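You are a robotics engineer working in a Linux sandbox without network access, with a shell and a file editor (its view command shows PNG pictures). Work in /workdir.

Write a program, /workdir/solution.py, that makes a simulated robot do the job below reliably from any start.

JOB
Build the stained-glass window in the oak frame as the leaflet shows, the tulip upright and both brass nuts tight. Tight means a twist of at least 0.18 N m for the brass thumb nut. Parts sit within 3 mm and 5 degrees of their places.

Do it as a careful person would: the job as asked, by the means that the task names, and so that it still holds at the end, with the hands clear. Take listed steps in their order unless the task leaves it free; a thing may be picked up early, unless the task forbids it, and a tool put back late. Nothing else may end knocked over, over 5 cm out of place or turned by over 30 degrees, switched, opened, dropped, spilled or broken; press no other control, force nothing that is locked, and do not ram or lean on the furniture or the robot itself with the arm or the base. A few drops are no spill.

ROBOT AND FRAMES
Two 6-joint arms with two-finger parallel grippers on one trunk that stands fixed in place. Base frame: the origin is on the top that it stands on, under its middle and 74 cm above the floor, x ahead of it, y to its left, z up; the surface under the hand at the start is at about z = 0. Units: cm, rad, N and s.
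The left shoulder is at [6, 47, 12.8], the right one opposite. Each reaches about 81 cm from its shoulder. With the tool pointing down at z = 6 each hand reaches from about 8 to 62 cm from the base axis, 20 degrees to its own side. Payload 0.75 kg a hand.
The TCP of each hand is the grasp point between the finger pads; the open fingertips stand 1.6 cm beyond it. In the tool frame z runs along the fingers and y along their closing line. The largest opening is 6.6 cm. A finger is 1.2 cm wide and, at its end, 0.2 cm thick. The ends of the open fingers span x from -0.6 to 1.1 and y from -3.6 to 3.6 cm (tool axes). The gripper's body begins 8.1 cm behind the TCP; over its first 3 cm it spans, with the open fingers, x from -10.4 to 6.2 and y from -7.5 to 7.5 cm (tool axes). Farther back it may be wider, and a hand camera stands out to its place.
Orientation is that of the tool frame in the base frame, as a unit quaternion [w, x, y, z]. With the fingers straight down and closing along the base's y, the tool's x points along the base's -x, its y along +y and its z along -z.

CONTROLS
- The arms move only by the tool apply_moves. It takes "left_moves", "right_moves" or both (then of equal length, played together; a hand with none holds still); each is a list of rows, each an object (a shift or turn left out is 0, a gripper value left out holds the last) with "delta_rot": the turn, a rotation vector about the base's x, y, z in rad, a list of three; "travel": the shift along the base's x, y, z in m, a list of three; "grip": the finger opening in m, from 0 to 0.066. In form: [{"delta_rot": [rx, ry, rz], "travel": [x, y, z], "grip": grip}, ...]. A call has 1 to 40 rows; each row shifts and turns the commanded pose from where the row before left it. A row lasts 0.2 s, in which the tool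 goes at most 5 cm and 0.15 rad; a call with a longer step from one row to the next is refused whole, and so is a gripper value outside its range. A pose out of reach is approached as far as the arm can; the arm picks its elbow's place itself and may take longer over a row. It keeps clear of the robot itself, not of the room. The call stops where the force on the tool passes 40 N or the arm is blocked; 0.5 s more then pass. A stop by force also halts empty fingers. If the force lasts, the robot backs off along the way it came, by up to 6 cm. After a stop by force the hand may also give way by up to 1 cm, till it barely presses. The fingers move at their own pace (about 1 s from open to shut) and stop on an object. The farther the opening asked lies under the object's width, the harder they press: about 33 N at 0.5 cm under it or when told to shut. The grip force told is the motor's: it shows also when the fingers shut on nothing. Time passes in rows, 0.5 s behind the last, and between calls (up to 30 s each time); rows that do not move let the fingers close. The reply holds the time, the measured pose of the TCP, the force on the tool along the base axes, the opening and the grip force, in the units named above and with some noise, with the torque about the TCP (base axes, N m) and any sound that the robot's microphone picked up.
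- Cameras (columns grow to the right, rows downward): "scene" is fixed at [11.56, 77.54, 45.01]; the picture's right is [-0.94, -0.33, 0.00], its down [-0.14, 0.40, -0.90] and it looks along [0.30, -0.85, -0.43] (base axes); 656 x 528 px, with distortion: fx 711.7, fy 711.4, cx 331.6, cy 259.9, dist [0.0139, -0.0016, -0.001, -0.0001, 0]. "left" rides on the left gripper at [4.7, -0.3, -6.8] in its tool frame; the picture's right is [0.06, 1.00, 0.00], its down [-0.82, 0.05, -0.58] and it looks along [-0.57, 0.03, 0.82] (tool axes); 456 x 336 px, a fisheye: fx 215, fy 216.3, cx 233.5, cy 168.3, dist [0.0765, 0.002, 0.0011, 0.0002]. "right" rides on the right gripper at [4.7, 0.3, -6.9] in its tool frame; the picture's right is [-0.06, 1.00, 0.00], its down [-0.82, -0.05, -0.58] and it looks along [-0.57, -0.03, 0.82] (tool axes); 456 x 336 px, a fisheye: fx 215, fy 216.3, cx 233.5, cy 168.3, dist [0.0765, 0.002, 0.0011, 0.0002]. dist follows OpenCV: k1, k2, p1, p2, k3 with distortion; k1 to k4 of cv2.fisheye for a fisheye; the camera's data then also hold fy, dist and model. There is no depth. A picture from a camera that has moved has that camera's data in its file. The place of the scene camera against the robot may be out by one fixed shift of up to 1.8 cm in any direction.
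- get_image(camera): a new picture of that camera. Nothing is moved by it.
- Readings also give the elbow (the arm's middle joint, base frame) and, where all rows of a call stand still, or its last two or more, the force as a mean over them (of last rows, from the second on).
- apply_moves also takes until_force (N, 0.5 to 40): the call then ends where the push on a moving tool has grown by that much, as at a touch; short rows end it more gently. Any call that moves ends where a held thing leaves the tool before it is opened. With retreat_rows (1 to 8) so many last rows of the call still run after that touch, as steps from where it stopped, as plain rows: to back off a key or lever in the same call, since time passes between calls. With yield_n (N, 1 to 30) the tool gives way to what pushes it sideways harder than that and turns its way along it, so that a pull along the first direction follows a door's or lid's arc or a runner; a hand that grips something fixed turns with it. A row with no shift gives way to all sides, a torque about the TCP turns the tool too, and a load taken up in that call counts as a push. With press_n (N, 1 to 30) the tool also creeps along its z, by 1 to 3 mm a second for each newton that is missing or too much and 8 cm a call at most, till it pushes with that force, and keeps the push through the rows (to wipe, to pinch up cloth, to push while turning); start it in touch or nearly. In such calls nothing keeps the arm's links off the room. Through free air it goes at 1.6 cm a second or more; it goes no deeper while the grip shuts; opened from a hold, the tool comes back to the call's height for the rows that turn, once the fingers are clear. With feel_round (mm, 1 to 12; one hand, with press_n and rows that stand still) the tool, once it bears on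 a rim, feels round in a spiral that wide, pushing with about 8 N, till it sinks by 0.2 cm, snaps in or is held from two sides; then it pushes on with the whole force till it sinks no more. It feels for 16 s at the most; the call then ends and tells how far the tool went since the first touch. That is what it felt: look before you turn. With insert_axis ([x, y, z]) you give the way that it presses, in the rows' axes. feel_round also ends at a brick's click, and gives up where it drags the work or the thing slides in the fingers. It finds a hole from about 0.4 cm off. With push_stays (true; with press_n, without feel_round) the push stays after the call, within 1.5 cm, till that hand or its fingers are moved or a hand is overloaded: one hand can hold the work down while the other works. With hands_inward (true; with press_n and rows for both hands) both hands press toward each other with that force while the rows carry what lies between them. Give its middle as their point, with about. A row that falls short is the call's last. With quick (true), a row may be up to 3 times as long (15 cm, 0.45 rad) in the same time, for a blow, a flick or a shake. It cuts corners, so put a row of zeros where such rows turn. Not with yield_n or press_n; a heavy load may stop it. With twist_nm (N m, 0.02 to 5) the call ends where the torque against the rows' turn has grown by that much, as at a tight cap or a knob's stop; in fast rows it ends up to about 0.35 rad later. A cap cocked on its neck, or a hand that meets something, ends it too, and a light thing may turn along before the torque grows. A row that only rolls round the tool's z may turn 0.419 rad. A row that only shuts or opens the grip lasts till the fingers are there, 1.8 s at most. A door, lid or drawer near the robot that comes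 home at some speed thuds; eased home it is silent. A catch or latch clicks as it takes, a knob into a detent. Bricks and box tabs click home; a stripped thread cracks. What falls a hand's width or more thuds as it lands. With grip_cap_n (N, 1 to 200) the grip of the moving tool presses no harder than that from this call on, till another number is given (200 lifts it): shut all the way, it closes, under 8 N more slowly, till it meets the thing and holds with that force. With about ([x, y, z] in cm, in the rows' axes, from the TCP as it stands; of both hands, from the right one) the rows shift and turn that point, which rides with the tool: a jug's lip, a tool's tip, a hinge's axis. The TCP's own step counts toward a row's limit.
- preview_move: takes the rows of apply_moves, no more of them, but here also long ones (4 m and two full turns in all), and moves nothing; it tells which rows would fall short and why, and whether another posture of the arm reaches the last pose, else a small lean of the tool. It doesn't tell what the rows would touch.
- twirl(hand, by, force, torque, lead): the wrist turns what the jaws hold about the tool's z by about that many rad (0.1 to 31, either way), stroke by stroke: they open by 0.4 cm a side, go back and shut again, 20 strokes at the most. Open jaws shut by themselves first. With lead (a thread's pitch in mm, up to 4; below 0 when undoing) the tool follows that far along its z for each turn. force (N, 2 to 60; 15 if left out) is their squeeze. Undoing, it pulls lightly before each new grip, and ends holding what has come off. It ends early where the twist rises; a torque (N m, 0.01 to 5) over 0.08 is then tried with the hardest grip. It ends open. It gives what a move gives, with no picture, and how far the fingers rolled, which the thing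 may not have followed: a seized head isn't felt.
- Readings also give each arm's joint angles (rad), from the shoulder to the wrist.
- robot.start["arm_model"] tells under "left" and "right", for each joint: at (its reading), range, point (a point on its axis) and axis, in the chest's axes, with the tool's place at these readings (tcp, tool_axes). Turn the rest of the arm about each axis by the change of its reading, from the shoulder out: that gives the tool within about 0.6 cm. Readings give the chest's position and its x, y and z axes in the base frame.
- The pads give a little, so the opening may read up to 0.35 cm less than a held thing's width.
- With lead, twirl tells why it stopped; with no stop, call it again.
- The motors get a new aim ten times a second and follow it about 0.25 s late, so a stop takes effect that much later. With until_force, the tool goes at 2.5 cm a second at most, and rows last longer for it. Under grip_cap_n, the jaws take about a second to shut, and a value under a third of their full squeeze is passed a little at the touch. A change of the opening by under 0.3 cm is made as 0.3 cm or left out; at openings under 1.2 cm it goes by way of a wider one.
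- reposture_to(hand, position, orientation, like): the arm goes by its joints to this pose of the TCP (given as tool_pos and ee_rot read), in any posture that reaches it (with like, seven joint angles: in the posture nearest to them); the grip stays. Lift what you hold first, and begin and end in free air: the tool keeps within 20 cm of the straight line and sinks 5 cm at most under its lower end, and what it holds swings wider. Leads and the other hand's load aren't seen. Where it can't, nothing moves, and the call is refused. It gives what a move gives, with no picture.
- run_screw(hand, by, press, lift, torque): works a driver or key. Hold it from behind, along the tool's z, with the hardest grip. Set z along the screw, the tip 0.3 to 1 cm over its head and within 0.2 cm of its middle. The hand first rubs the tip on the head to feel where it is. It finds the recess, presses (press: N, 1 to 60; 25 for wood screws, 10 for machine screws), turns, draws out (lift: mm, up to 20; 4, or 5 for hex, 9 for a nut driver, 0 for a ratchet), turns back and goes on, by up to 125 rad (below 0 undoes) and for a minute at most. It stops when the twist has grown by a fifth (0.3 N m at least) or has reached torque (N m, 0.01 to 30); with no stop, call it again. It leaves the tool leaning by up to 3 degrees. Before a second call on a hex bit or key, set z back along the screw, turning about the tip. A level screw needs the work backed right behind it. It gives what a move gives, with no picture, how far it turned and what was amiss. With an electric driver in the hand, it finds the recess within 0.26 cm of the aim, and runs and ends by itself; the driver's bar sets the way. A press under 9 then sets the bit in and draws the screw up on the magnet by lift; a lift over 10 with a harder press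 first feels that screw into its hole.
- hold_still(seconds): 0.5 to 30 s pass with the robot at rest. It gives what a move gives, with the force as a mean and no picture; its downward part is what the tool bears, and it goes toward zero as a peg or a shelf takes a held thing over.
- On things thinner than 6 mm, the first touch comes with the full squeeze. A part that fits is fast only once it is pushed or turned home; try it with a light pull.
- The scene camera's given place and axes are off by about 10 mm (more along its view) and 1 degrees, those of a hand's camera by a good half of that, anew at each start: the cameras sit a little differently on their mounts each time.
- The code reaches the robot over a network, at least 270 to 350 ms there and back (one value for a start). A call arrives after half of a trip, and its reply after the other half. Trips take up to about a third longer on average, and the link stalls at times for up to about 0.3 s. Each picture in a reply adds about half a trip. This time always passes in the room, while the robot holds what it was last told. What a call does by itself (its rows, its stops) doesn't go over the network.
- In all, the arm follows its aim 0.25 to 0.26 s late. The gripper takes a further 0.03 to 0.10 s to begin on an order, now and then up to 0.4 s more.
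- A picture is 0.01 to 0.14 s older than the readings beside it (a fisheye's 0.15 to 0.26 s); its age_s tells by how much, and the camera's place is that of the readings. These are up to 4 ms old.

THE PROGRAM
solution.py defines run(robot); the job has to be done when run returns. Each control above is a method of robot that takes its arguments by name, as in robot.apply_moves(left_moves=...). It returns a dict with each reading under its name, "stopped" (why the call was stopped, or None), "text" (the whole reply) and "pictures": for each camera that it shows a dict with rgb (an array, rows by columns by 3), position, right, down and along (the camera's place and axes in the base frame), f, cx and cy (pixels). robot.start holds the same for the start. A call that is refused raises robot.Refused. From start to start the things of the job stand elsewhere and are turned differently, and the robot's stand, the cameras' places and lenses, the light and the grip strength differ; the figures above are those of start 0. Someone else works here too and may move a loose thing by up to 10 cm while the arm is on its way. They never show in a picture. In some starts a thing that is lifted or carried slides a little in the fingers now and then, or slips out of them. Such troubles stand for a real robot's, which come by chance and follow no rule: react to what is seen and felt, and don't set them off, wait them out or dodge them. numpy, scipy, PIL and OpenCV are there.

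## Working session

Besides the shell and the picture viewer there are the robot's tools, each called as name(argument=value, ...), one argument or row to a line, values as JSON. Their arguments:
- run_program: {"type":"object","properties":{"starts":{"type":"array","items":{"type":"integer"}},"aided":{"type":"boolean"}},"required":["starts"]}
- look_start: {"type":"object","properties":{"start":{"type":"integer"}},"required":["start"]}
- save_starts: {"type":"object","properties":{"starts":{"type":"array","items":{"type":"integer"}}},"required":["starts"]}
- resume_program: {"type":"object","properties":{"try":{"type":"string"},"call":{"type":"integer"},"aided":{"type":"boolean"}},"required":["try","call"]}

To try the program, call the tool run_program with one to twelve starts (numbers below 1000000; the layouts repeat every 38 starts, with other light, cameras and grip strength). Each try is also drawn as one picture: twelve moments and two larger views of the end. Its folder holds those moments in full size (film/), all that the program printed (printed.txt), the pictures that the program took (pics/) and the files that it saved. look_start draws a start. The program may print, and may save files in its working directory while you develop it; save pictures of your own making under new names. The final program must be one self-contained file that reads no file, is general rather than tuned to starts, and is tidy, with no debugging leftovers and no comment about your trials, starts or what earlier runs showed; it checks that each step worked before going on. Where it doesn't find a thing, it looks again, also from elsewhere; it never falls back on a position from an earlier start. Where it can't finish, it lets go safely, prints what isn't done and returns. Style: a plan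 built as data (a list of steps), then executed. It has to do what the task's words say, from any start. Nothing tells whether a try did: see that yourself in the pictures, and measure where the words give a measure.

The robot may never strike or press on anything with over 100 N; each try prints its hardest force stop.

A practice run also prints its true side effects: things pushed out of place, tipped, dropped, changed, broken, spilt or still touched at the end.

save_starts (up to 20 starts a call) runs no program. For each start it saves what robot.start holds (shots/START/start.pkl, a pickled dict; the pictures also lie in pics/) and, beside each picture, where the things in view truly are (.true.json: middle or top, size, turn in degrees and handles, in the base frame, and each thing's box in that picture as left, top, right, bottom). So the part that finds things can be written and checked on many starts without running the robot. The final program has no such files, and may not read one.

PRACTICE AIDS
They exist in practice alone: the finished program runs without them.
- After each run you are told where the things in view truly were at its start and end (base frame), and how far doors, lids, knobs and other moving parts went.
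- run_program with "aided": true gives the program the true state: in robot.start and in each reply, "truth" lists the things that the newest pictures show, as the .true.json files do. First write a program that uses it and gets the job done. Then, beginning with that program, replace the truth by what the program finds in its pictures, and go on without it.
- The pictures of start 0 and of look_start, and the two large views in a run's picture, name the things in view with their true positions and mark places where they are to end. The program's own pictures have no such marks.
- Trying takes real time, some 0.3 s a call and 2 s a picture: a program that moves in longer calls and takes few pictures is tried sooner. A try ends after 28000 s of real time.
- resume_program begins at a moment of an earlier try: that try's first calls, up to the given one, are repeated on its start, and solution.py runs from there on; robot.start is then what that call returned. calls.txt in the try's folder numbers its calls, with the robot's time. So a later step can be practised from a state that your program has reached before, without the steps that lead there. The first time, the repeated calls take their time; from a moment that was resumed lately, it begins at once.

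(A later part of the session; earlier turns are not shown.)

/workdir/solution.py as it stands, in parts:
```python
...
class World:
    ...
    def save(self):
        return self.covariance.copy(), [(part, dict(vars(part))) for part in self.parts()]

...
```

run_program(
  starts=[1001,1005,1010,1014,1019,1023,1028,1032,1037,1042],
)

```text
start 1001: the program ran to its end; ended at 2443 s after 902 calls; force stops 0; side effects: none; picture: runs/033_start1001/film.png
truly, at the start (base frame, cm): oak frame middle [34.0, -5.6, 11.0], turned -174.0 degrees; long lead strip middle [50.5, -26.9, 10.0], turned -99.0 degrees; long lead strip middle [49.7, -32.7, 10.0], turned -99.0 degrees; short lead strip middle [18.9, 6.9, 0.6], turned 27.0 degrees; short lead strip middle [18.2, -21.3, 0.6], turned 46.0 degrees; short lead strip middle [37.5, -17.1, 0.6], turned 172.0 degrees; blue pane middle [39.3, 26.1, 4.6], turned -75.0 degrees; leaf pane middle [28.8, 32.1, 4.6], turned -75.0 degrees; blue pane middle [20.6, 29.9, 4.6], turned -75.0 degrees; amber pane middle [31.1, 23.8, 4.6], turned -75.0 degrees; tulip pane middle [22.9, 21.6, 4.6], turned -75.0 degrees; amber pane middle [37.0, 34.4, 4.6], turned -75.0 degrees; top rail middle [32.9, -40.3, 1.4], turned -28.0 degrees; brass thumb nut middle [37.1, 5.5, 1.5], turned -95.0 degrees; brass thumb nut middle [44.3, -16.9, 1.5], turned -69.0 degrees; pane rack middle [30.0, 28.0, 1.0], turned -75.0 degrees
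truly, at the end (base frame, cm): oak frame middle [34.1, -5.7, 11.0], turned -174.0 degrees; long lead strip middle [30.9, -6.1, 10.0], turned 6.0 degrees; long lead strip middle [37.2, -5.4, 10.0], turned 6.0 degrees; short lead strip middle [40.5, -5.0, 11.3], turned 6.0 degrees; short lead strip middle [34.1, -5.7, 11.3], turned 6.0 degrees; short lead strip middle [27.7, -6.4, 11.3], turned 6.0 degrees; blue pane middle [40.5, -5.0, 7.2], turned 6.0 degrees; leaf pane middle [34.1, -5.8, 7.2], turned 6.0 degrees; blue pane middle [27.7, -6.4, 7.2], turned 6.0 degrees; amber pane middle [27.7, -6.4, 15.4], turned 6.0 degrees; tulip pane middle [34.1, -5.7, 15.4], turned 6.0 degrees; amber pane middle [40.5, -5.0, 15.4], turned 6.0 degrees; top rail middle [34.0, -5.8, 19.7], turned -174.0 degrees; brass thumb nut middle [44.4, -4.6, 22.2], turned 134.0 degrees; brass thumb nut middle [23.7, -6.8, 22.2], turned 36.0 degrees; burr shaft middle [41.5, 52.5, 7.5], turned -90.0 degrees
The window is built and both nuts are tight.

start 1005: the program ran to its end; ended at 2589 s after 907 calls; force stops 0; side effects: none; picture: runs/033_start1005/film.png
truly, at the start (base frame, cm): oak frame middle [35.1, -3.2, 11.0], turned -93.0 degrees; long lead strip middle [48.8, -30.2, 10.0], turned -105.0 degrees; long lead strip middle [47.3, -35.9, 10.0], turned -105.0 degrees; short lead strip middle [26.0, -11.2, 0.6], turned -93.0 degrees; short lead strip middle [25.1, -29.7, 1.4], turned 148.0 degrees; short lead strip middle [19.2, 7.0, 0.6], turned -24.0 degrees; blue pane middle [37.4, 25.0, 4.6], turned -91.0 degrees; leaf pane middle [29.1, 33.7, 4.6], turned -91.0 degrees; blue pane middle [20.6, 33.9, 4.6], turned -91.0 degrees; amber pane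 middle [28.9, 25.1, 4.6], turned -91.0 degrees; tulip pane middle [20.4, 25.3, 4.6], turned -91.0 degrees; amber pane middle [37.6, 33.6, 4.6], turned -91.0 degrees; top rail middle [34.3, -46.5, 1.4], turned 56.0 degrees; brass thumb nut middle [44.5, -9.5, 1.5], turned 28.0 degrees; brass thumb nut middle [13.2, -20.7, 1.5], turned 137.0 degrees; window leaflet middle [54.8, 15.7, 13.3], turned -93.0 degrees
truly, at the end (base frame, cm): oak frame middle [35.1, -3.2, 11.0], turned -93.0 degrees; long lead strip middle [35.0, -6.4, 10.0], turned -93.0 degrees; long lead strip middle [35.3, 0.0, 10.0], turned -94.0 degrees; short lead strip middle [34.8, -9.7, 11.3], turned -93.0 degrees; short lead strip middle [35.5, 3.2, 11.3], turned 87.0 degrees; short lead strip middle [35.1, -3.2, 11.3], turned -93.0 degrees; blue pane middle [35.5, 3.2, 7.2], turned 87.0 degrees; leaf pane middle [35.1, -3.2, 7.2], turned 87.0 degrees; blue pane middle [34.8, -9.7, 7.2], turned 87.0 degrees; amber pane middle [34.8, -9.7, 15.4], turned -94.0 degrees; tulip pane middle [35.1, -3.2, 15.4], turned -93.0 degrees; amber pane middle [35.4, 3.2, 15.4], turned 87.0 degrees; top rail middle [35.2, -3.3, 19.7], turned -93.0 degrees; brass thumb nut middle [34.6, -13.6, 22.2], turned -52.0 degrees; brass thumb nut middle [35.7, 7.2, 22.2], turned -55.0 degrees; burr shaft middle [41.5, 52.5, 7.5], turned -90.0 degrees
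Trying again, as the blue pane has slid in the fingers.
Trying again, as the short strip has slid in the fingers.
Trying again, as the short strip has slid in the fingers.
Trying again, as the short strip has slid in the fingers.
The window is built and both nuts are tight.

start 1010: the program ran to its end; ended at 2442 s after 874 calls; force stops 0; side effects: none; picture: runs/033_start1010/film.png
truly, at the start (base frame, cm): oak frame middle [32.0, 1.6, 11.0], turned -173.0 degrees; long lead strip middle [48.4, -25.8, 10.0], turned -94.0 degrees; long lead strip middle [47.9, -31.7, 10.0], turned -94.0 degrees; short lead strip middle [25.4, -12.3, 0.6], turned -20.0 degrees; short lead strip middle [49.6, -16.6, 0.6], turned -171.0 degrees; short lead strip middle [16.9, -25.3, 0.6], turned 63.0 degrees; blue pane middle [39.3, 16.2, 4.6], turned -84.0 degrees; leaf pane middle [30.0, 23.8, 4.6], turned -84.0 degrees; blue pane middle [21.5, 22.9, 4.6], turned -84.0 degrees; amber pane middle [30.9, 15.2, 4.6], turned -84.0 degrees; tulip pane middle [22.5, 14.3, 4.6], turned -84.0 degrees; amber pane middle [38.4, 24.7, 4.6], turned -84.0 degrees; top rail middle [37.9, -43.8, 1.4], turned -139.0 degrees; brass thumb nut middle [54.0, -1.7, 1.5], turned -139.0 degrees; brass thumb nut middle [32.5, -12.9, 1.5], turned -56.0 degrees; pane rack middle [30.4, 19.5, 1.0], turned -84.0 degrees
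truly, at the end (base frame, cm): oak frame middle [29.9, 5.3, 11.0], turned -171.0 degrees; long lead strip middle [26.7, 4.8, 10.0], turned 9.0 degrees; long lead strip middle [33.1, 5.8, 10.0], turned 9.0 degrees; short lead strip middle [36.3, 6.3, 11.3], turned 9.0 degrees; short lead strip middle [29.9, 5.3, 11.3], turned -171.0 degrees; short lead strip middle [23.6, 4.3, 11.3], turned -171.0 degrees; blue pane middle [36.3, 6.3, 7.2], turned 10.0 degrees; leaf pane middle [29.9, 5.3, 7.2], turned -171.0 degrees; blue pane middle [23.6, 4.2, 7.2], turned -171.0 degrees; amber pane middle [23.6, 4.3, 15.4], turned -170.0 degrees; tulip pane middle [30.0, 5.3, 15.4], turned 9.0 degrees; amber pane middle [36.3, 6.4, 15.4], turned -171.0 degrees; top rail middle [29.9, 5.3, 19.7], turned -171.0 degrees; brass thumb nut middle [40.2, 7.0, 22.2], turned 134.0 degrees; brass thumb nut middle [19.6, 3.6, 22.2], turned 145.0 degrees; burr shaft middle [41.5, 52.5, 7.5], turned -90.0 degrees
Trying again, as the amber pane has slid in the fingers.
The window is built and both nuts are tight.

start 1014: the program ran to its end; ended at 2323 s after 818 calls; force stops 0; side effects: none; picture: runs/033_start1014/film.png
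truly, at the start (base frame, cm): oak frame middle [37.4, 0.3, 11.0], turned -82.0 degrees; long lead strip middle [49.0, -24.2, 10.0], turned -80.0 degrees; long lead strip middle [50.0, -30.1, 10.0], turned -80.0 degrees; short lead strip middle [23.5, -3.1, 0.6], turned -105.0 degrees; short lead strip middle [14.3, -5.5, 0.6], turned -71.0 degrees; short lead strip middle [25.6, -30.1, 0.5], turned -79.0 degrees; blue pane middle [44.7, 28.3, 4.6], turned -63.0 degrees; leaf pane middle [33.2, 32.1, 4.6], turned -63.0 degrees; blue pane middle [25.6, 28.2, 4.6], turned -63.0 degrees; amber pane middle [37.1, 24.4, 4.6], turned -63.0 degrees; tulip pane middle [29.5, 20.6, 4.6], turned -63.0 degrees; amber pane middle [40.8, 35.9, 4.6], turned -63.0 degrees; top rail middle [37.0, -43.2, 1.4], turned 170.0 degrees; brass thumb nut middle [51.7, -1.6, 1.5], turned -88.0 degrees; brass thumb nut middle [54.3, -7.0, 1.5], turned 118.0 degrees; pane rack middle [35.1, 28.2, 1.0], turned -63.0 degrees
truly, at the end (base frame, cm): oak frame middle [37.4, 0.3, 11.0], turned -82.0 degrees; long lead strip middle [37.9, -2.9, 10.0], turned -82.0 degrees; long lead strip middle [37.0, 3.4, 10.0], turned -82.0 degrees; short lead strip middle [37.4, 0.3, 11.3], turned -82.0 degrees; short lead strip middle [38.3, -6.0, 11.3], turned -82.0 degrees; short lead strip middle [36.6, 6.6, 11.3], turned -82.0 degrees; blue pane middle [38.3, -6.1, 7.2], turned -83.0 degrees; leaf pane middle [37.5, 0.3, 7.2], turned 98.0 degrees; blue pane middle [36.6, 6.6, 7.2], turned -82.0 degrees; amber pane middle [38.3, -6.0, 15.4], turned -82.0 degrees; tulip pane middle [37.5, 0.2, 15.4], turned -82.0 degrees; amber pane middle [36.6, 6.6, 15.4], turned 97.0 degrees; top rail middle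 [37.4, 0.2, 19.7], turned 98.0 degrees; brass thumb nut middle [36.0, 10.6, 22.2], turned -111.0 degrees; brass thumb nut middle [38.8, -10.1, 22.2], turned -49.0 degrees; burr shaft middle [41.5, 52.5, 7.5], turned -90.0 degrees
Trying again, as the short strip rests on another side.
Trying again, as the short strip has slipped out of the fingers.
Trying again, as the fingers missed the short strip.
Trying again, as the amber pane has slipped out of the fingers.
Trying again, as the top rail is not seen where it was.
The window is built and both nuts are tight.

start 1019: the program ran to its end; ended at 2672 s after 988 calls; force stops 0; side effects: none; picture: runs/033_start1019/film.png
truly, at the start (base frame, cm): oak frame middle [24.5, -6.1, 11.0], turned 177.0 degrees; long lead strip middle [43.3, -21.2, 10.0], turned -87.0 degrees; long lead strip middle [43.7, -27.1, 10.0], turned -87.0 degrees; short lead strip middle [51.3, -28.8, 0.6], turned -45.0 degrees; short lead strip middle [44.3, 3.2, 0.6], turned 22.0 degrees; short lead strip middle [28.4, -30.5, 1.4], turned -154.0 degrees; blue pane middle [29.8, 16.6, 4.6], turned -80.0 degrees; leaf pane middle [19.9, 23.6, 4.6], turned -80.0 degrees; blue pane middle [11.5, 22.1, 4.6], turned -80.0 degrees; amber pane middle [21.4, 15.1, 4.6], turned -80.0 degrees; tulip pane middle [13.0, 13.7, 4.6], turned -80.0 degrees; amber pane middle [28.3, 25.1, 4.6], turned -80.0 degrees; top rail middle [36.5, -37.9, 1.4], turned -11.0 degrees; brass thumb nut middle [13.7, -22.4, 1.5], turned 141.0 degrees; brass thumb nut middle [44.7, -3.1, 1.5], turned -22.0 degrees; strip board middle [33.4, -27.0, 1.9], turned -87.0 degrees
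truly, at the end (base frame, cm): oak frame middle [24.5, -6.1, 11.0], turned 177.0 degrees; long lead strip middle [21.3, -6.0, 10.0], turned -3.0 degrees; long lead strip middle [27.7, -6.3, 10.0], turned -3.0 degrees; short lead strip middle [18.2, -5.8, 11.3], turned -3.0 degrees; short lead strip middle [31.0, -6.4, 11.3], turned 177.0 degrees; short lead strip middle [24.6, -6.1, 11.3], turned -3.0 degrees; blue pane middle [18.1, -5.8, 7.2], turned -3.0 degrees; leaf pane middle [24.5, -6.1, 7.2], turned 177.0 degrees; blue pane middle [31.0, -6.4, 7.2], turned -3.0 degrees; amber pane middle [18.2, -5.8, 15.4], turned -3.0 degrees; tulip pane middle [24.6, -6.2, 15.4], turned 177.0 degrees; amber pane middle [31.0, -6.4, 15.4], turned -3.0 degrees; top rail middle [24.6, -6.2, 19.7], turned -3.0 degrees; brass thumb nut middle [14.1, -5.6, 22.2], turned 128.0 degrees; brass thumb nut middle [35.0, -6.6, 22.2], turned -178.0 degrees; burr shaft middle [41.5, 52.5, 7.5], turned -90.0 degrees
Trying again, as the short strip rests on another side.
The window is built and both nuts are tight.

start 1023: the program ran to its end; ended at 2898 s after 1067 calls; force stops 0; side effects: none; picture: runs/033_start1023/film.png
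truly, at the start (base frame, cm): oak frame middle [31.3, -2.1, 11.0], turned 3.0 degrees; long lead strip middle [43.7, -21.8, 10.0], turned -90.0 degrees; long lead strip middle [43.7, -27.7, 10.0], turned -90.0 degrees; short lead strip middle [50.7, -22.9, 0.6], turned -177.0 degrees; short lead strip middle [17.8, -29.4, 0.6], turned -103.0 degrees; short lead strip middle [40.6, -39.9, 0.6], turned -1.0 degrees; blue pane middle [41.8, 22.9, 4.6], turned -61.0 degrees; leaf pane middle [30.2, 26.3, 4.6], turned -61.0 degrees; blue pane middle [22.7, 22.2, 4.6], turned -61.0 degrees; amber pane middle [34.3, 18.8, 4.6], turned -61.0 degrees; tulip pane middle [26.9, 14.7, 4.6], turned -61.0 degrees; amber pane middle [37.6, 30.4, 4.6], turned -61.0 degrees; top rail middle [30.3, -26.3, 1.8], turned 82.0 degrees; brass thumb nut middle [55.9, -12.5, 1.5], turned 166.0 degrees; brass thumb nut middle [48.4, -36.6, 1.5], turned -30.0 degrees; pane rack middle [32.2, 22.5, 1.0], turned -61.0 degrees
truly, at the end (base frame, cm): oak frame middle [31.4, -2.3, 11.0], turned 2.0 degrees; long lead strip middle [28.2, -2.4, 10.0], turned 2.0 degrees; long lead strip middle [34.6, -2.2, 10.0], turned 3.0 degrees; short lead strip middle [25.0, -2.6, 11.3], turned 2.0 degrees; short lead strip middle [31.4, -2.3, 11.3], turned 3.0 degrees; short lead strip middle [37.9, -2.0, 11.3], turned -177.0 degrees; blue pane middle [37.8, -2.0, 7.2], turned 3.0 degrees; leaf pane middle [31.4, -2.3, 7.2], turned 2.0 degrees; blue pane middle [24.9, -2.6, 7.2], turned 2.0 degrees; amber pane middle [25.0, -2.6, 15.4], turned -178.0 degrees; tulip pane middle [31.3, -2.4, 15.4], turned -178.0 degrees; amber pane middle [37.7, -2.0, 15.4], turned 2.0 degrees; top rail middle [31.3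, -2.3, 19.7], turned 3.0 degrees; burr shaft middle [41.5, 52.5, 7.5], turned -90.0 degrees; crank middle [29.2, 52.5, 3.0], turned 0.0 degrees; parts board middle [33.5, 55.0, 1.5], turned -90.0 degrees
Trying again, as the long strip has slid in the fingers.
Trying again, as the long strip has slid in the fingers.
Trying again, as the long strip has slid in the fingers.
Trying again, as the short strip is not seen where it was.
Trying again, as the short strip has slid in the fingers.
The window is built and both nuts are tight.

start 1028: the program ran to its end; ended at 2171 s after 784 calls; force stops 0; side effects: none; picture: runs/033_start1028/film.png
truly, at the start (base frame, cm): oak frame middle [37.4, 1.0, 11.0], turned 121.0 degrees; long lead strip middle [41.7, -18.6, 10.0], turned -83.0 degrees; long lead strip middle [42.4, -24.5, 10.0], turned -83.0 degrees; short lead strip middle [15.0, -7.7, 0.6], turned -133.0 degrees; short lead strip middle [15.6, 6.6, 0.6], turned -119.0 degrees; short lead strip middle [34.1, -18.9, 1.4], turned -124.0 degrees; blue pane middle [37.7, 21.4, 4.6], turned -89.0 degrees; leaf pane middle [29.0, 29.8, 4.6], turned -89.0 degrees; blue pane middle [20.5, 29.6, 4.6], turned -89.0 degrees; amber pane middle [29.2, 21.2, 4.6], turned -89.0 degrees; tulip pane middle [20.7, 21.1, 4.6], turned -89.0 degrees; amber pane middle [37.5, 30.0, 4.6], turned -89.0 degrees; top rail middle [47.2, -30.9, 1.0], turned -85.0 degrees; brass thumb nut middle [39.4, -39.6, 1.5], turned 128.0 degrees; brass thumb nut middle [14.3, -30.4, 1.5], turned 50.0 degrees; strip board middle [32.1, -25.0, 1.9], turned -83.0 degrees
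truly, at the end (base frame, cm): oak frame middle [37.4, 1.0, 11.0], turned 121.0 degrees; long lead strip middle [39.0, -1.8, 10.0], turned -59.0 degrees; long lead strip middle [35.7, 3.7, 10.0], turned -59.0 degrees; short lead strip middle [37.3, 0.9, 11.3], turned 121.0 degrees; short lead strip middle [40.7, -4.6, 11.3], turned -59.0 degrees; short lead strip middle [34.1, 6.4, 11.3], turned 121.0 degrees; blue pane middle [40.7, -4.6, 7.2], turned -59.0 degrees; leaf pane middle [37.3, 0.9, 7.2], turned 121.0 degrees; blue pane middle [34.1, 6.4, 7.2], turned -59.0 degrees; amber pane middle [40.7, -4.6, 15.4], turned -59.0 degrees; tulip pane middle [37.4, 0.9, 15.4], turned -59.0 degrees; amber pane middle [34.1, 6.4, 15.4], turned -60.0 degrees; top rail middle [37.3, 0.9, 19.7], turned -59.0 degrees; brass thumb nut middle [42.8, -8.0, 22.2], turned -94.0 degrees; brass thumb nut middle [32.0, 9.9, 22.2], turned 28.0 degrees; burr shaft middle [41.5, 52.5, 7.5], turned -90.0 degrees
Trying again, as the short strip rests on another side.
The window is built and both nuts are tight.

start 1032: the program ran to its end; ended at 483 s after 159 calls; force stops 10, the hardest at 47 N; side effects: wh ll board tipped; picture: runs/033_start1032/film.png
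truly, at the start (base frame, cm): oak frame middle [27.7, -3.0, 11.0], turned 18.0 degrees; long lead strip middle [42.5, -22.2, 10.0], turned -92.0 degrees; long lead strip middle [42.3, -28.1, 10.0], turned -92.0 degrees; short lead strip middle [53.4, -8.3, 0.6], turned -91.0 degrees; short lead strip middle [22.3, -15.1, 0.6], turned -155.0 degrees; short lead strip middle [36.1, -26.9, 1.4], turned -6.0 degrees; blue pane middle [34.9, 20.4, 4.6], turned -96.0 degrees; leaf pane middle [27.3, 29.8, 4.6], turned -96.0 degrees; blue pane middle [18.8, 30.7, 4.6], turned -96.0 degrees; amber pane middle [26.4, 21.2, 4.6], turned -96.0 degrees; tulip pane middle [18.0, 22.1, 4.6], turned -96.0 degrees; amber pane middle [35.7, 28.9, 4.6], turned -96.0 degrees; top rail middle [30.1, -42.2, 1.0], turned -169.0 degrees; brass thumb nut middle [59.9, -17.4, 1.5], turned 20.0 degrees; brass thumb nut middle [60.6, -2.9, 1.5], turned 144.0 degrees; pane rack middle [26.8, 25.5, 1.0], turned -96.0 degrees
truly, at the end (base frame, cm): oak frame middle [21.7, 3.8, 11.0], turned -48.0 degrees; long lead strip middle [33.8, 30.4, 1.8], turned 175.0 degrees; long lead strip middle [27.4, 31.6, 2.5], turned 171.0 degrees; short lead strip middle [53.4, -8.3, 0.6], turned -91.0 degrees; short lead strip middle [23.4, -11.1, 0.6], turned 141.0 degrees; short lead strip middle [24.0, -36.4, 0.5], turned -62.0 degrees; blue pane middle [35.4, 20.4, 4.6], turned -98.0 degrees; leaf pane middle [28.1, 30.0, 4.6], turned -98.0 degrees; blue pane middle [19.6, 31.1, 4.6], turned -98.0 degrees; amber pane middle [26.8, 21.5, 4.6], turned -98.0 degrees; tulip pane middle [18.4, 22.6, 4.6], turned -98.0 degrees; amber pane middle [36.5, 29.0, 4.6], turned -98.0 degrees; top rail middle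 [30.1, -42.2, 1.0], turned -169.0 degrees; brass thumb nut middle [59.9, -17.4, 1.5], turned 20.0 degrees; brass thumb nut middle [60.6, -2.9, 1.5], turned 144.0 degrees; strip board middle [29.6, 40.8, 12.5], turned 172.0 degrees
Trying again, as the frame is not seen where it was.
Trying again, as the long strip is not seen where it was.
Trying again, as the long strip is not seen where it was.
Trying again, as the long strip is not seen where it was.
Trying again, as the fingers missed the long strip.
Trying again, as the long strip is not seen where it was.
Trying again, as the long strip is not seen where it was.
Trying again, as the long strip is not seen where it was.
Trying again, as the long strip is not seen where it was.
Trying again, as the long strip is not seen where it was.
Trying again, as the long strip is not seen where it was.
Trying again, as the right arm is stopped on its way.
Trying again, as the right arm is stopped on its way.
Stopped, as the long strip is not seen where it was. Not done: stand the long strip, stand the long strip, slide the blue pane, slide the leaf pane, slide the blue pane, slide the short strip, slide the short strip, slide the short strip, slide the amber pane, slide the tulip pane, slide the amber pane, cap the top rail, screw the brass nut, screw the brass nut

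start 1037: the program ran to its end; ended at 1959 s after 734 calls; force stops 0; side effects: none; picture: runs/033_start1037/film.png
truly, at the start (base frame, cm): oak frame middle [33.5, 0.2, 11.0], turned 175.0 degrees; long lead strip middle [48.7, -23.9, 10.0], turned -88.0 degrees; long lead strip middle [48.9, -29.8, 10.0], turned -88.0 degrees; short lead strip middle [37.4, -30.9, 1.4], turned -15.0 degrees; short lead strip middle [15.9, -21.1, 0.6], turned 149.0 degrees; short lead strip middle [32.1, -44.5, 0.6], turned 152.0 degrees; blue pane middle [34.0, 17.2, 4.6], turned -108.0 degrees; leaf pane middle [28.5, 28.0, 4.6], turned -108.0 degrees; blue pane middle [20.4, 30.6, 4.6], turned -108.0 degrees; amber pane middle [25.9, 19.8, 4.6], turned -108.0 degrees; tulip pane middle [17.8, 22.4, 4.6], turned -108.0 degrees; amber pane middle [36.6, 25.4, 4.6], turned -108.0 degrees; top rail middle [38.8, -35.4, 1.8], turned 2.0 degrees; brass thumb nut middle [3.7, -18.9, 1.5], turned -142.0 degrees; brass thumb nut middle [31.9, -12.1, 1.5], turned 36.0 degrees; strip board middle [38.6, -29.4, 1.9], turned -88.0 degrees
truly, at the end (base frame, cm): oak frame middle [33.5, 0.2, 11.0], turned 176.0 degrees; long lead strip middle [36.7, 0.0, 10.0], turned -4.0 degrees; long lead strip middle [30.3, 0.5, 10.0], turned -4.0 degrees; short lead strip middle [27.2, 0.7, 11.3], turned -3.0 degrees; short lead strip middle [39.9, -0.2, 11.3], turned 175.0 degrees; short lead strip middle [33.5, 0.2, 11.3], turned 176.0 degrees; blue pane middle [39.9, -0.2, 7.2], turned -4.0 degrees; leaf pane middle [33.5, 0.2, 7.2], turned 176.0 degrees; blue pane middle [27.1, 0.7, 7.2], turned 176.0 degrees; amber pane middle [39.9, -0.2, 15.4], turned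 -5.0 degrees; tulip pane middle [33.6, 0.2, 15.4], turned -4.0 degrees; amber pane middle [27.2, 0.7, 15.4], turned -3.0 degrees; top rail middle [33.6, 0.3, 19.7], turned -4.0 degrees; brass thumb nut middle [43.9, -0.5, 22.2], turned 27.0 degrees; brass thumb nut middle [23.1, 1.0, 22.2], turned 159.0 degrees; burr shaft middle [41.5, 47.5, 7.5], turned -90.0 degrees
Trying again, as the short strip rests on another side.
The window is built and both nuts are tight.

start 1042: the program ran to its end; ended at 2254 s after 832 calls; force stops 0; side effects: none; picture: runs/033_start1042/film.png
truly, at the start (base frame, cm): oak frame middle [38.6, -6.9, 11.0], turned -179.0 degrees; long lead strip middle [40.6, -26.1, 10.0], turned -90.0 degrees; long lead strip middle [40.6, -32.0, 10.0], turned -90.0 degrees; short lead strip middle [33.0, -36.1, 1.4], turned 105.0 degrees; short lead strip middle [12.9, -31.8, 0.6], turned 50.0 degrees; short lead strip middle [14.0, -9.4, 0.6], turned 86.0 degrees; blue pane middle [32.7, 9.3, 4.6], turned -96.0 degrees; leaf pane middle [25.2, 18.8, 4.6], turned -96.0 degrees; blue pane middle [16.7, 19.7, 4.6], turned -96.0 degrees; amber pane middle [24.2, 10.2, 4.6], turned -96.0 degrees; tulip pane middle [15.8, 11.2, 4.6], turned -96.0 degrees; amber pane middle [33.6, 17.8, 4.6], turned -96.0 degrees; top rail middle [17.7, -19.7, 1.0], turned -177.0 degrees; brass thumb nut middle [29.7, -43.4, 1.5], turned 157.0 degrees; brass thumb nut middle [44.9, -15.4, 1.5], turned -111.0 degrees; strip board middle [30.3, -31.2, 1.9], turned -90.0 degrees
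truly, at the end (base frame, cm): oak frame middle [38.6, -7.1, 11.0], turned -180.0 degrees; long lead strip middle [35.4, -7.2, 10.0], turned 1.0 degrees; long lead strip middle [41.8, -7.1, 10.0], turned 1.0 degrees; short lead strip middle [45.0, -7.1, 11.3], turned 1.0 degrees; short lead strip middle [32.2, -7.2, 11.3], turned 0.0 degrees; short lead strip middle [38.5, -7.1, 11.3], turned 0.0 degrees; blue pane middle [32.2, -7.2, 7.2], turned -179.0 degrees; leaf pane middle [38.6, -7.1, 7.2], turned -179.0 degrees; blue pane middle [45.0, -7.1, 7.2], turned -180.0 degrees; amber pane middle [32.2, -7.2, 15.4], turned -180.0 degrees; tulip pane middle [38.5, -7.1, 15.4], turned -179.0 degrees; amber pane middle [44.9, -7.1, 15.4], turned 1.0 degrees; top rail middle [38.6, -7.2, 19.7], turned 1.0 degrees; brass thumb nut middle [28.1, -7.2, 22.2], turned -178.0 degrees; brass thumb nut middle [49.0, -7.1, 22.2], turned 126.0 degrees; burr shaft middle [36.5, 47.5, 7.5], turned -90.0 degrees
Trying again, as the short strip rests on another side.
The window is built and both nuts are tight.
```

```bash
cd /workdir; ls runs/033_start1032 runs/033_start1032/film; ls runs/033_start1032/pics | wc -l; cat runs/033_start1032/calls.txt | cut -c1-170 | head -170
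```

```text
runs/033_start1032:
calls.txt
film
film.png
pics
printed.txt
solution.py

runs/033_start1032/film:
00_0s.png
01_35s.png
02_64s.png
03_105s.png
04_135s.png
05_170s.png
06_201s.png
07_237s.png
08_290s.png
09_344s.png
10_415s.png
11_483s.png
96
1 7.2 s apply_moves
2 11.0 s apply_moves
3 11.3 s get_image
4 20.7 s apply_moves
5 21.7 s apply_moves
6 22.0 s get_image
7 25.0 s apply_moves
8 25.4 s get_image
9 34.5 s apply_moves
10 38.4 s apply_moves
11 38.8 s get_image
12 43.8 s apply_moves
13 44.2 s get_image
14 47.4 s apply_moves
15 53.8 s apply_moves
16 54.1 s get_image
17 58.2 s apply_moves
18 58.5 s get_image
19 64.1 s apply_moves
20 64.4 s get_image
21 68.5 s apply_moves
22 68.9 s get_image
23 75.2 s apply_moves
24 75.5 s get_image
25 81.1 s apply_moves
26 81.5 s get_image
27 105.3 s apply_moves
28 112.0 s apply_moves
29 114.1 s apply_moves
30 114.5 s get_image
31 117.3 s apply_moves
32 117.7 s get_image
33 120.4 s apply_moves
34 122.1 s apply_moves
35 124.5 s apply_moves
36 124.9 s get_image
37 134.8 s apply_moves
38 138.8 s apply_moves
39 143.2 s apply_moves
40 143.6 s get_image
41 144.7 s get_image
42 148.0 s apply_moves
43 157.1 s apply_moves
44 162.3 s apply_moves
45 169.7 s apply_moves
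46 170.1 s get_image
47 172.3 s apply_moves
48 174.4 s apply_moves
49 174.7 s get_image
50 185.8 s apply_moves
51 187.1 s apply_moves
52 192.7 s apply_moves
53 193.1 s get_image
54 195.4 s apply_moves
55 201.1 s apply_moves
56 203.1 s apply_moves
57 203.5 s get_image
58 206.5 s apply_moves
59 212.3 s apply_moves
60 215.7 s apply_moves
61 216.1 s get_image
62 222.1 s apply_moves
63 224.2 s apply_moves
64 224.5 s get_image
65 227.4 s apply_moves
66 233.2 s apply_moves
67 237.0 s apply_moves
68 237.4 s get_image
69 243.8 s apply_moves
70 245.9 s apply_moves
71 246.3 s get_image
72 248.9 s apply_moves
73 249.2 s get_image
74 252.0 s apply_moves
75 257.4 s apply_moves
76 260.2 s apply_moves
77 260.5 s get_image
78 269.2 s apply_moves
79 271.3 s apply_moves
80 271.6 s get_image
81 274.2 s apply_moves
82 274.6 s get_image
83 277.5 s apply_moves
84 279.1 s apply_moves
85 280.8 s apply_moves
86 283.3 s apply_moves
87 290.1 s apply_moves
88 292.8 s apply_moves
89 293.1 s get_image
90 300.4 s apply_moves
91 302.5 s apply_moves
92 302.8 s get_image
93 305.7 s apply_moves
94 311.2 s apply_moves
95 314.6 s apply_moves
96 314.9 s get_image
97 321.3 s apply_moves
98 323.4 s apply_moves
99 323.7 s get_image
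100 326.3 s apply_moves
101 326.7 s get_image
102 329.6 s apply_moves
103 335.4 s apply_moves
104 338.4 s apply_moves
105 338.8 s get_image
106 344.4 s apply_moves
107 346.5 s apply_moves
108 346.8 s get_image
109 349.4 s apply_moves
110 349.8 s get_image
111 352.7 s apply_moves
112 357.8 s apply_moves
113 360.4 s apply_moves
114 360.8 s get_image
115 369.6 s apply_moves
116 371.7 s apply_moves
117 372.1 s get_image
118 374.9 s apply_moves
119 380.2 s apply_moves
120 383.6 s apply_moves
121 383.9 s get_image
122 389.8 s apply_moves
123 391.8 s apply_moves
124 392.2 s get_image
125 394.7 s apply_moves
126 395.1 s get_image
127 398.0 s apply_moves
128 403.7 s apply_moves
129 406.9 s apply_moves
130 407.3 s get_image
131 414.6 s apply_moves
132 416.7 s apply_moves
133 417.1 s get_image
134 420.0 s apply_moves
135 424.6 s apply_moves
136 426.7 s apply_moves
137 428.2 s hold_still
138 430.1 s apply_moves
139 431.6 s hold_still
140 433.6 s apply_moves
141 435.1 s hold_still
142 436.9 s apply_moves
143 438.5 s hold_still
144 441.8 s apply_moves
145 442.2 s get_image
146 450.2 s apply_moves
147 452.3 s apply_moves
148 452.6 s get_image
149 455.6 s apply_moves
150 458.3 s apply_moves
151 460.6 s apply_moves
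152 462.6 s apply_moves
153 464.4 s apply_moves
154 466.3 s apply_moves
155 468.2 s apply_moves
156 470.6 s apply_moves
157 479.7 s apply_moves
158 480.7 s apply_moves
159 483.2 s apply_moves
```

View /workdir/runs/033_start1032/film.png

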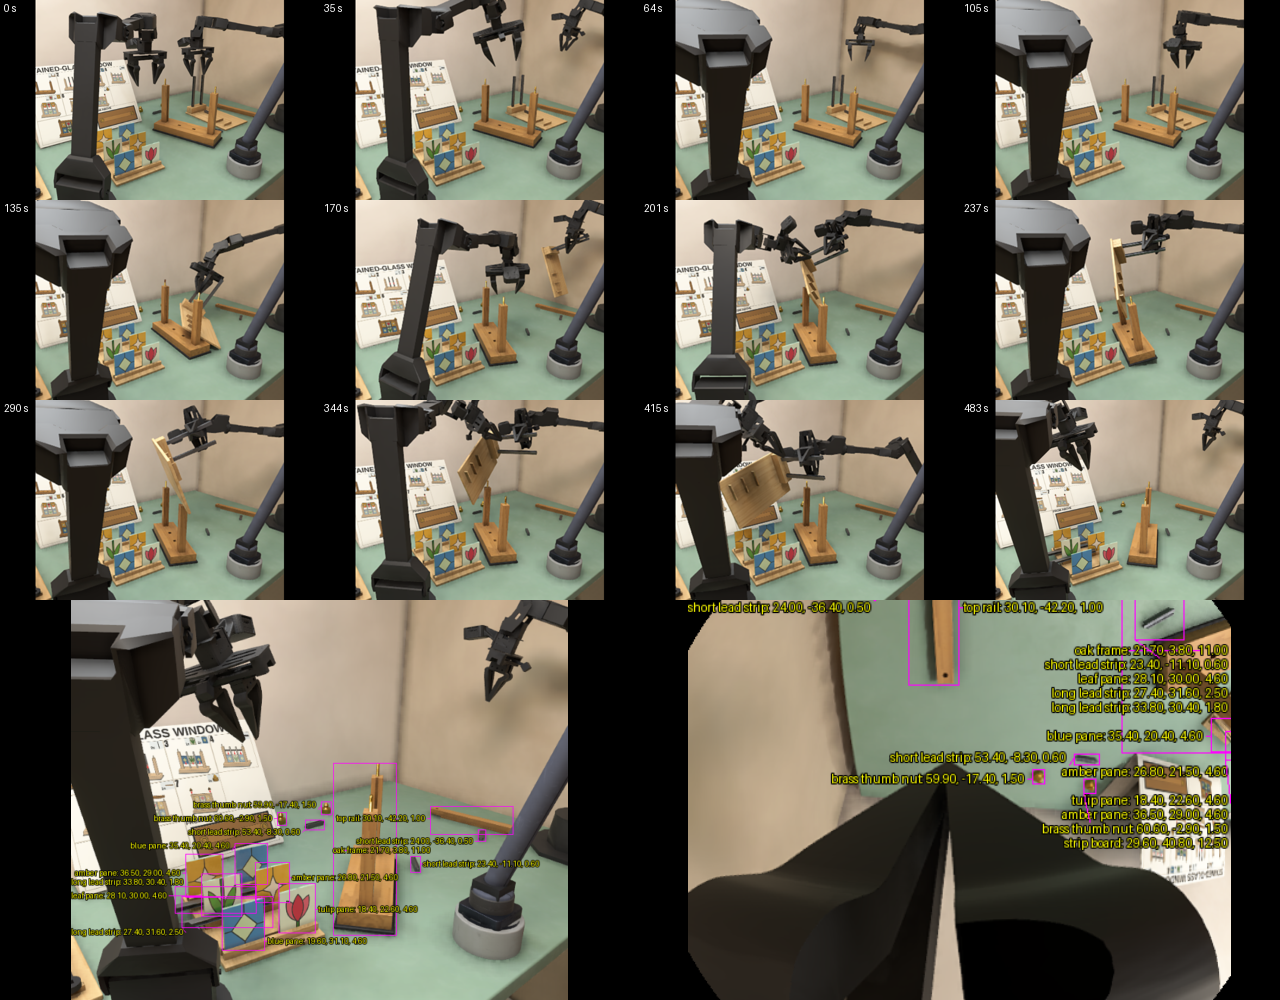

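View /workdir/runs/033_start1023/film.png

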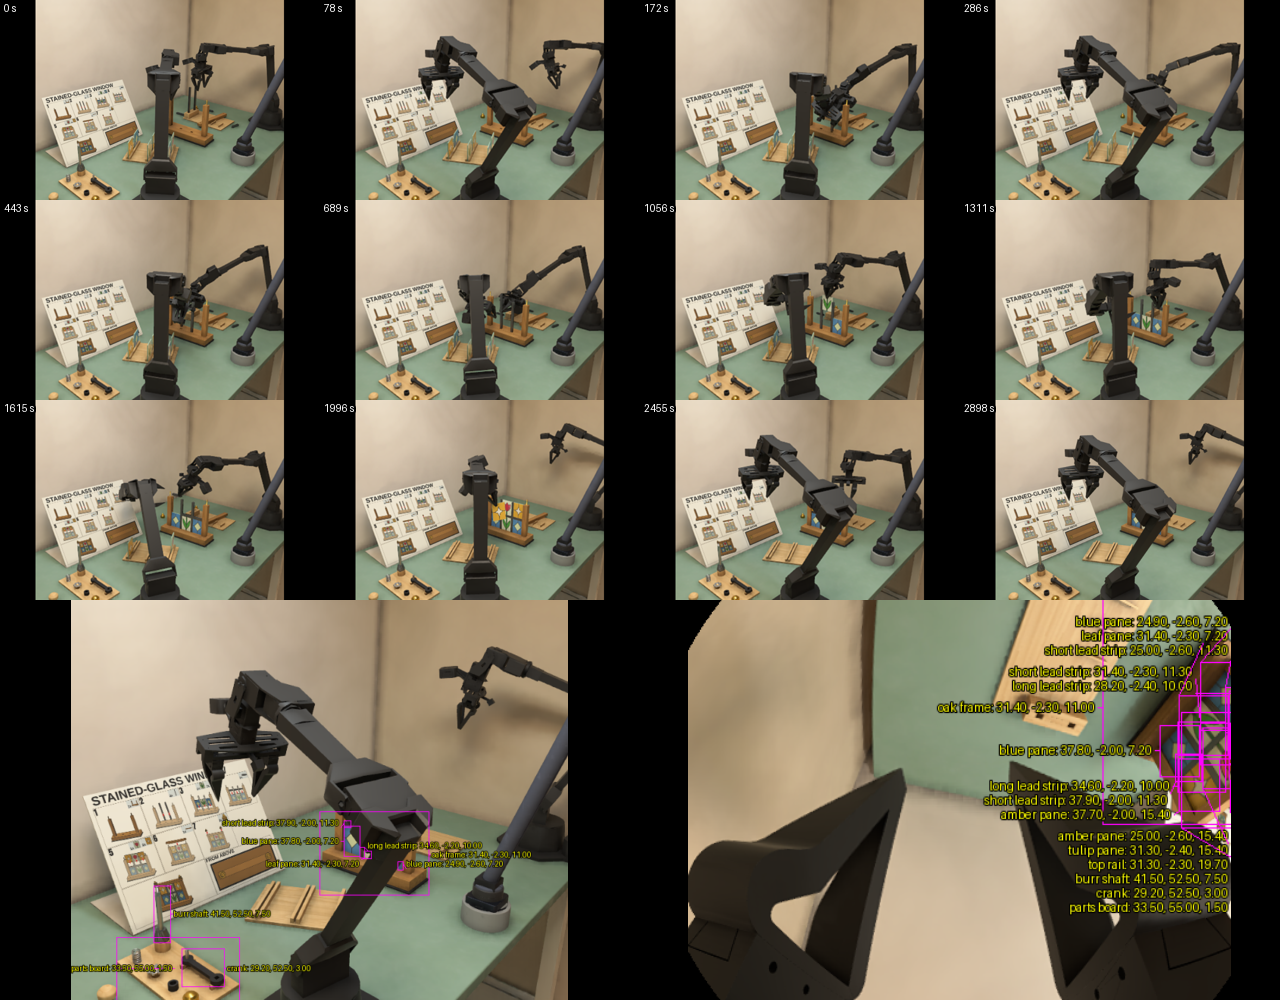

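```bash
cd /workdir; cat > tmp/endsheet.py <<'E'
import glob, sys
from PIL import Image, ImageDraw
starts=[1001,1005,1010,1014,1019,1023,1028,1037,1042]
W,H=520,420
sheet=Image.new('RGB',(W*3,H*3))
for i,s in enumerate(starts):
    f=sorted(glob.glob(f'runs/033_start{s}/film/*.png'))[-1]
    im=Image.open(f).convert('RGB'); w,h=im.size
    im=im.crop((int(w*.33),int(h*.25),int(w*.93),int(h*.85))).resize((W,H),Image.LANCZOS)
    ImageDraw.Draw(im).text((5,5),str(s),fill='red')
    sheet.paste(im,((i%3)*W,(i//3)*H))
sheet.save('tmp/ends_033.png')
fs=sorted(glob.glob('runs/033_start1023/pics/*.png'))
print([f.split('/')[-1] for f in fs[-24:]])
sheet=Image.new('RGB',(456*4,336*3))
for i,f in enumerate(fs[-12:]):
    im=Image.open(f).convert('RGB').resize((456,336)); ImageDraw.Draw(im).text((5,5),f.split('/')[-1],fill='red')
    sheet.paste(im,((i%4)*456,(i//4)*336))
sheet.save('tmp/last_1023.png')
fs=sorted(glob.glob('runs/033_start1032/pics/*.png'))
print([f.split('/')[-1] for f in fs[:26]])
sheet=Image.new('RGB',(456*4,336*2))
for i,f in enumerate(fs[13:21]):
    im=Image.open(f).convert('RGB').resize((456,336)); ImageDraw.Draw(im).text((5,5),f.split('/')[-1],fill='red')
    sheet.paste(im,((i%4)*456,(i//4)*336))
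sheet.save('tmp/first_1032.png')
E
python3 tmp/endsheet.py; ls runs/033_start1023; tail -30 runs/033_start1023/calls.txt | tr '\n' ';'; grep -n "^def \|^class \|    def " solution.py | sed -n 1,400p | grep -i -n "long\|stand\|strip\|lift"
```

```text
['880_left.png', '881_right.png', '886_right.png', '888_right.png', '893_right.png', '896_right.png', '897_left.png', '899_right.png', '900_left.png', '909_right.png', '910_left.png', '913_left.png', '914_right.png', '920_right.png', '922_right.png', '932_right.png', '945_right.png', '959_right.png', '972_right.png', '986_right.png', '992_left.png', '993_right.png', '997_right.png', '999_right.png']
['000_left.png', '000_right.png', '000_scene.png', '004_left.png', '008_left.png', '010_left.png', '014_left.png', '017_left.png', '021_right.png', '023_right.png', '026_right.png', '028_right.png', '031_right.png', '034_right.png', '040_right.png', '042_right.png', '047_right.png', '053_right.png', '054_left.png', '061_left.png', '064_left.png', '069_right.png', '074_left.png', '079_right.png', '083_left.png', '088_right.png']
calls.txt
film
film.png
pics
printed.txt
solution.py
1038 2819.5 s apply_moves;1039 2821.0 s apply_moves;1040 2827.3 s apply_moves;1041 2828.8 s apply_moves;1042 2829.2 s get_image;1043 2834.8 s apply_moves;1044 2836.5 s apply_moves;1045 2843.2 s apply_moves;1046 2844.8 s apply_moves;1047 2850.1 s apply_moves;1048 2851.7 s apply_moves;1049 2858.0 s apply_moves;1050 2859.5 s apply_moves;1051 2864.6 s apply_moves;1052 2866.2 s apply_moves;1053 2870.4 s apply_moves;1054 2872.1 s apply_moves;1055 2872.5 s get_image;1056 2876.0 s apply_moves;1057 2877.8 s apply_moves;1058 2879.6 s apply_moves;1059 2881.1 s apply_moves;1060 2883.4 s apply_moves;1061 2885.0 s apply_moves;1062 2886.6 s apply_moves;1063 2888.1 s apply_moves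;1064 2890.7 s apply_moves;1065 2891.1 s get_image;1066 2891.6 s get_image;1067 2898.2 s apply_moves;27:222:def long_solids():
77:733:def grips(closing, along, width, spots, leans, depth=np.inf, seating=0.0):
158:1451:    def slide_of(self, view, strip):
189:1820:def lift_for(thing):
191:1832:def tip_lift(tools):
211:2059:def across_strip(thing, grip):
218:2098:    def require_same_side(self, view, strip):
222:2156:    def stands_by(self, thing):
223:2161:    def comes_along(self, stand, thing, view):
225:2191:    def feel_strip(self, arm):
233:2271:    def back_off(self, arm, distance=STAND_OFF):
```

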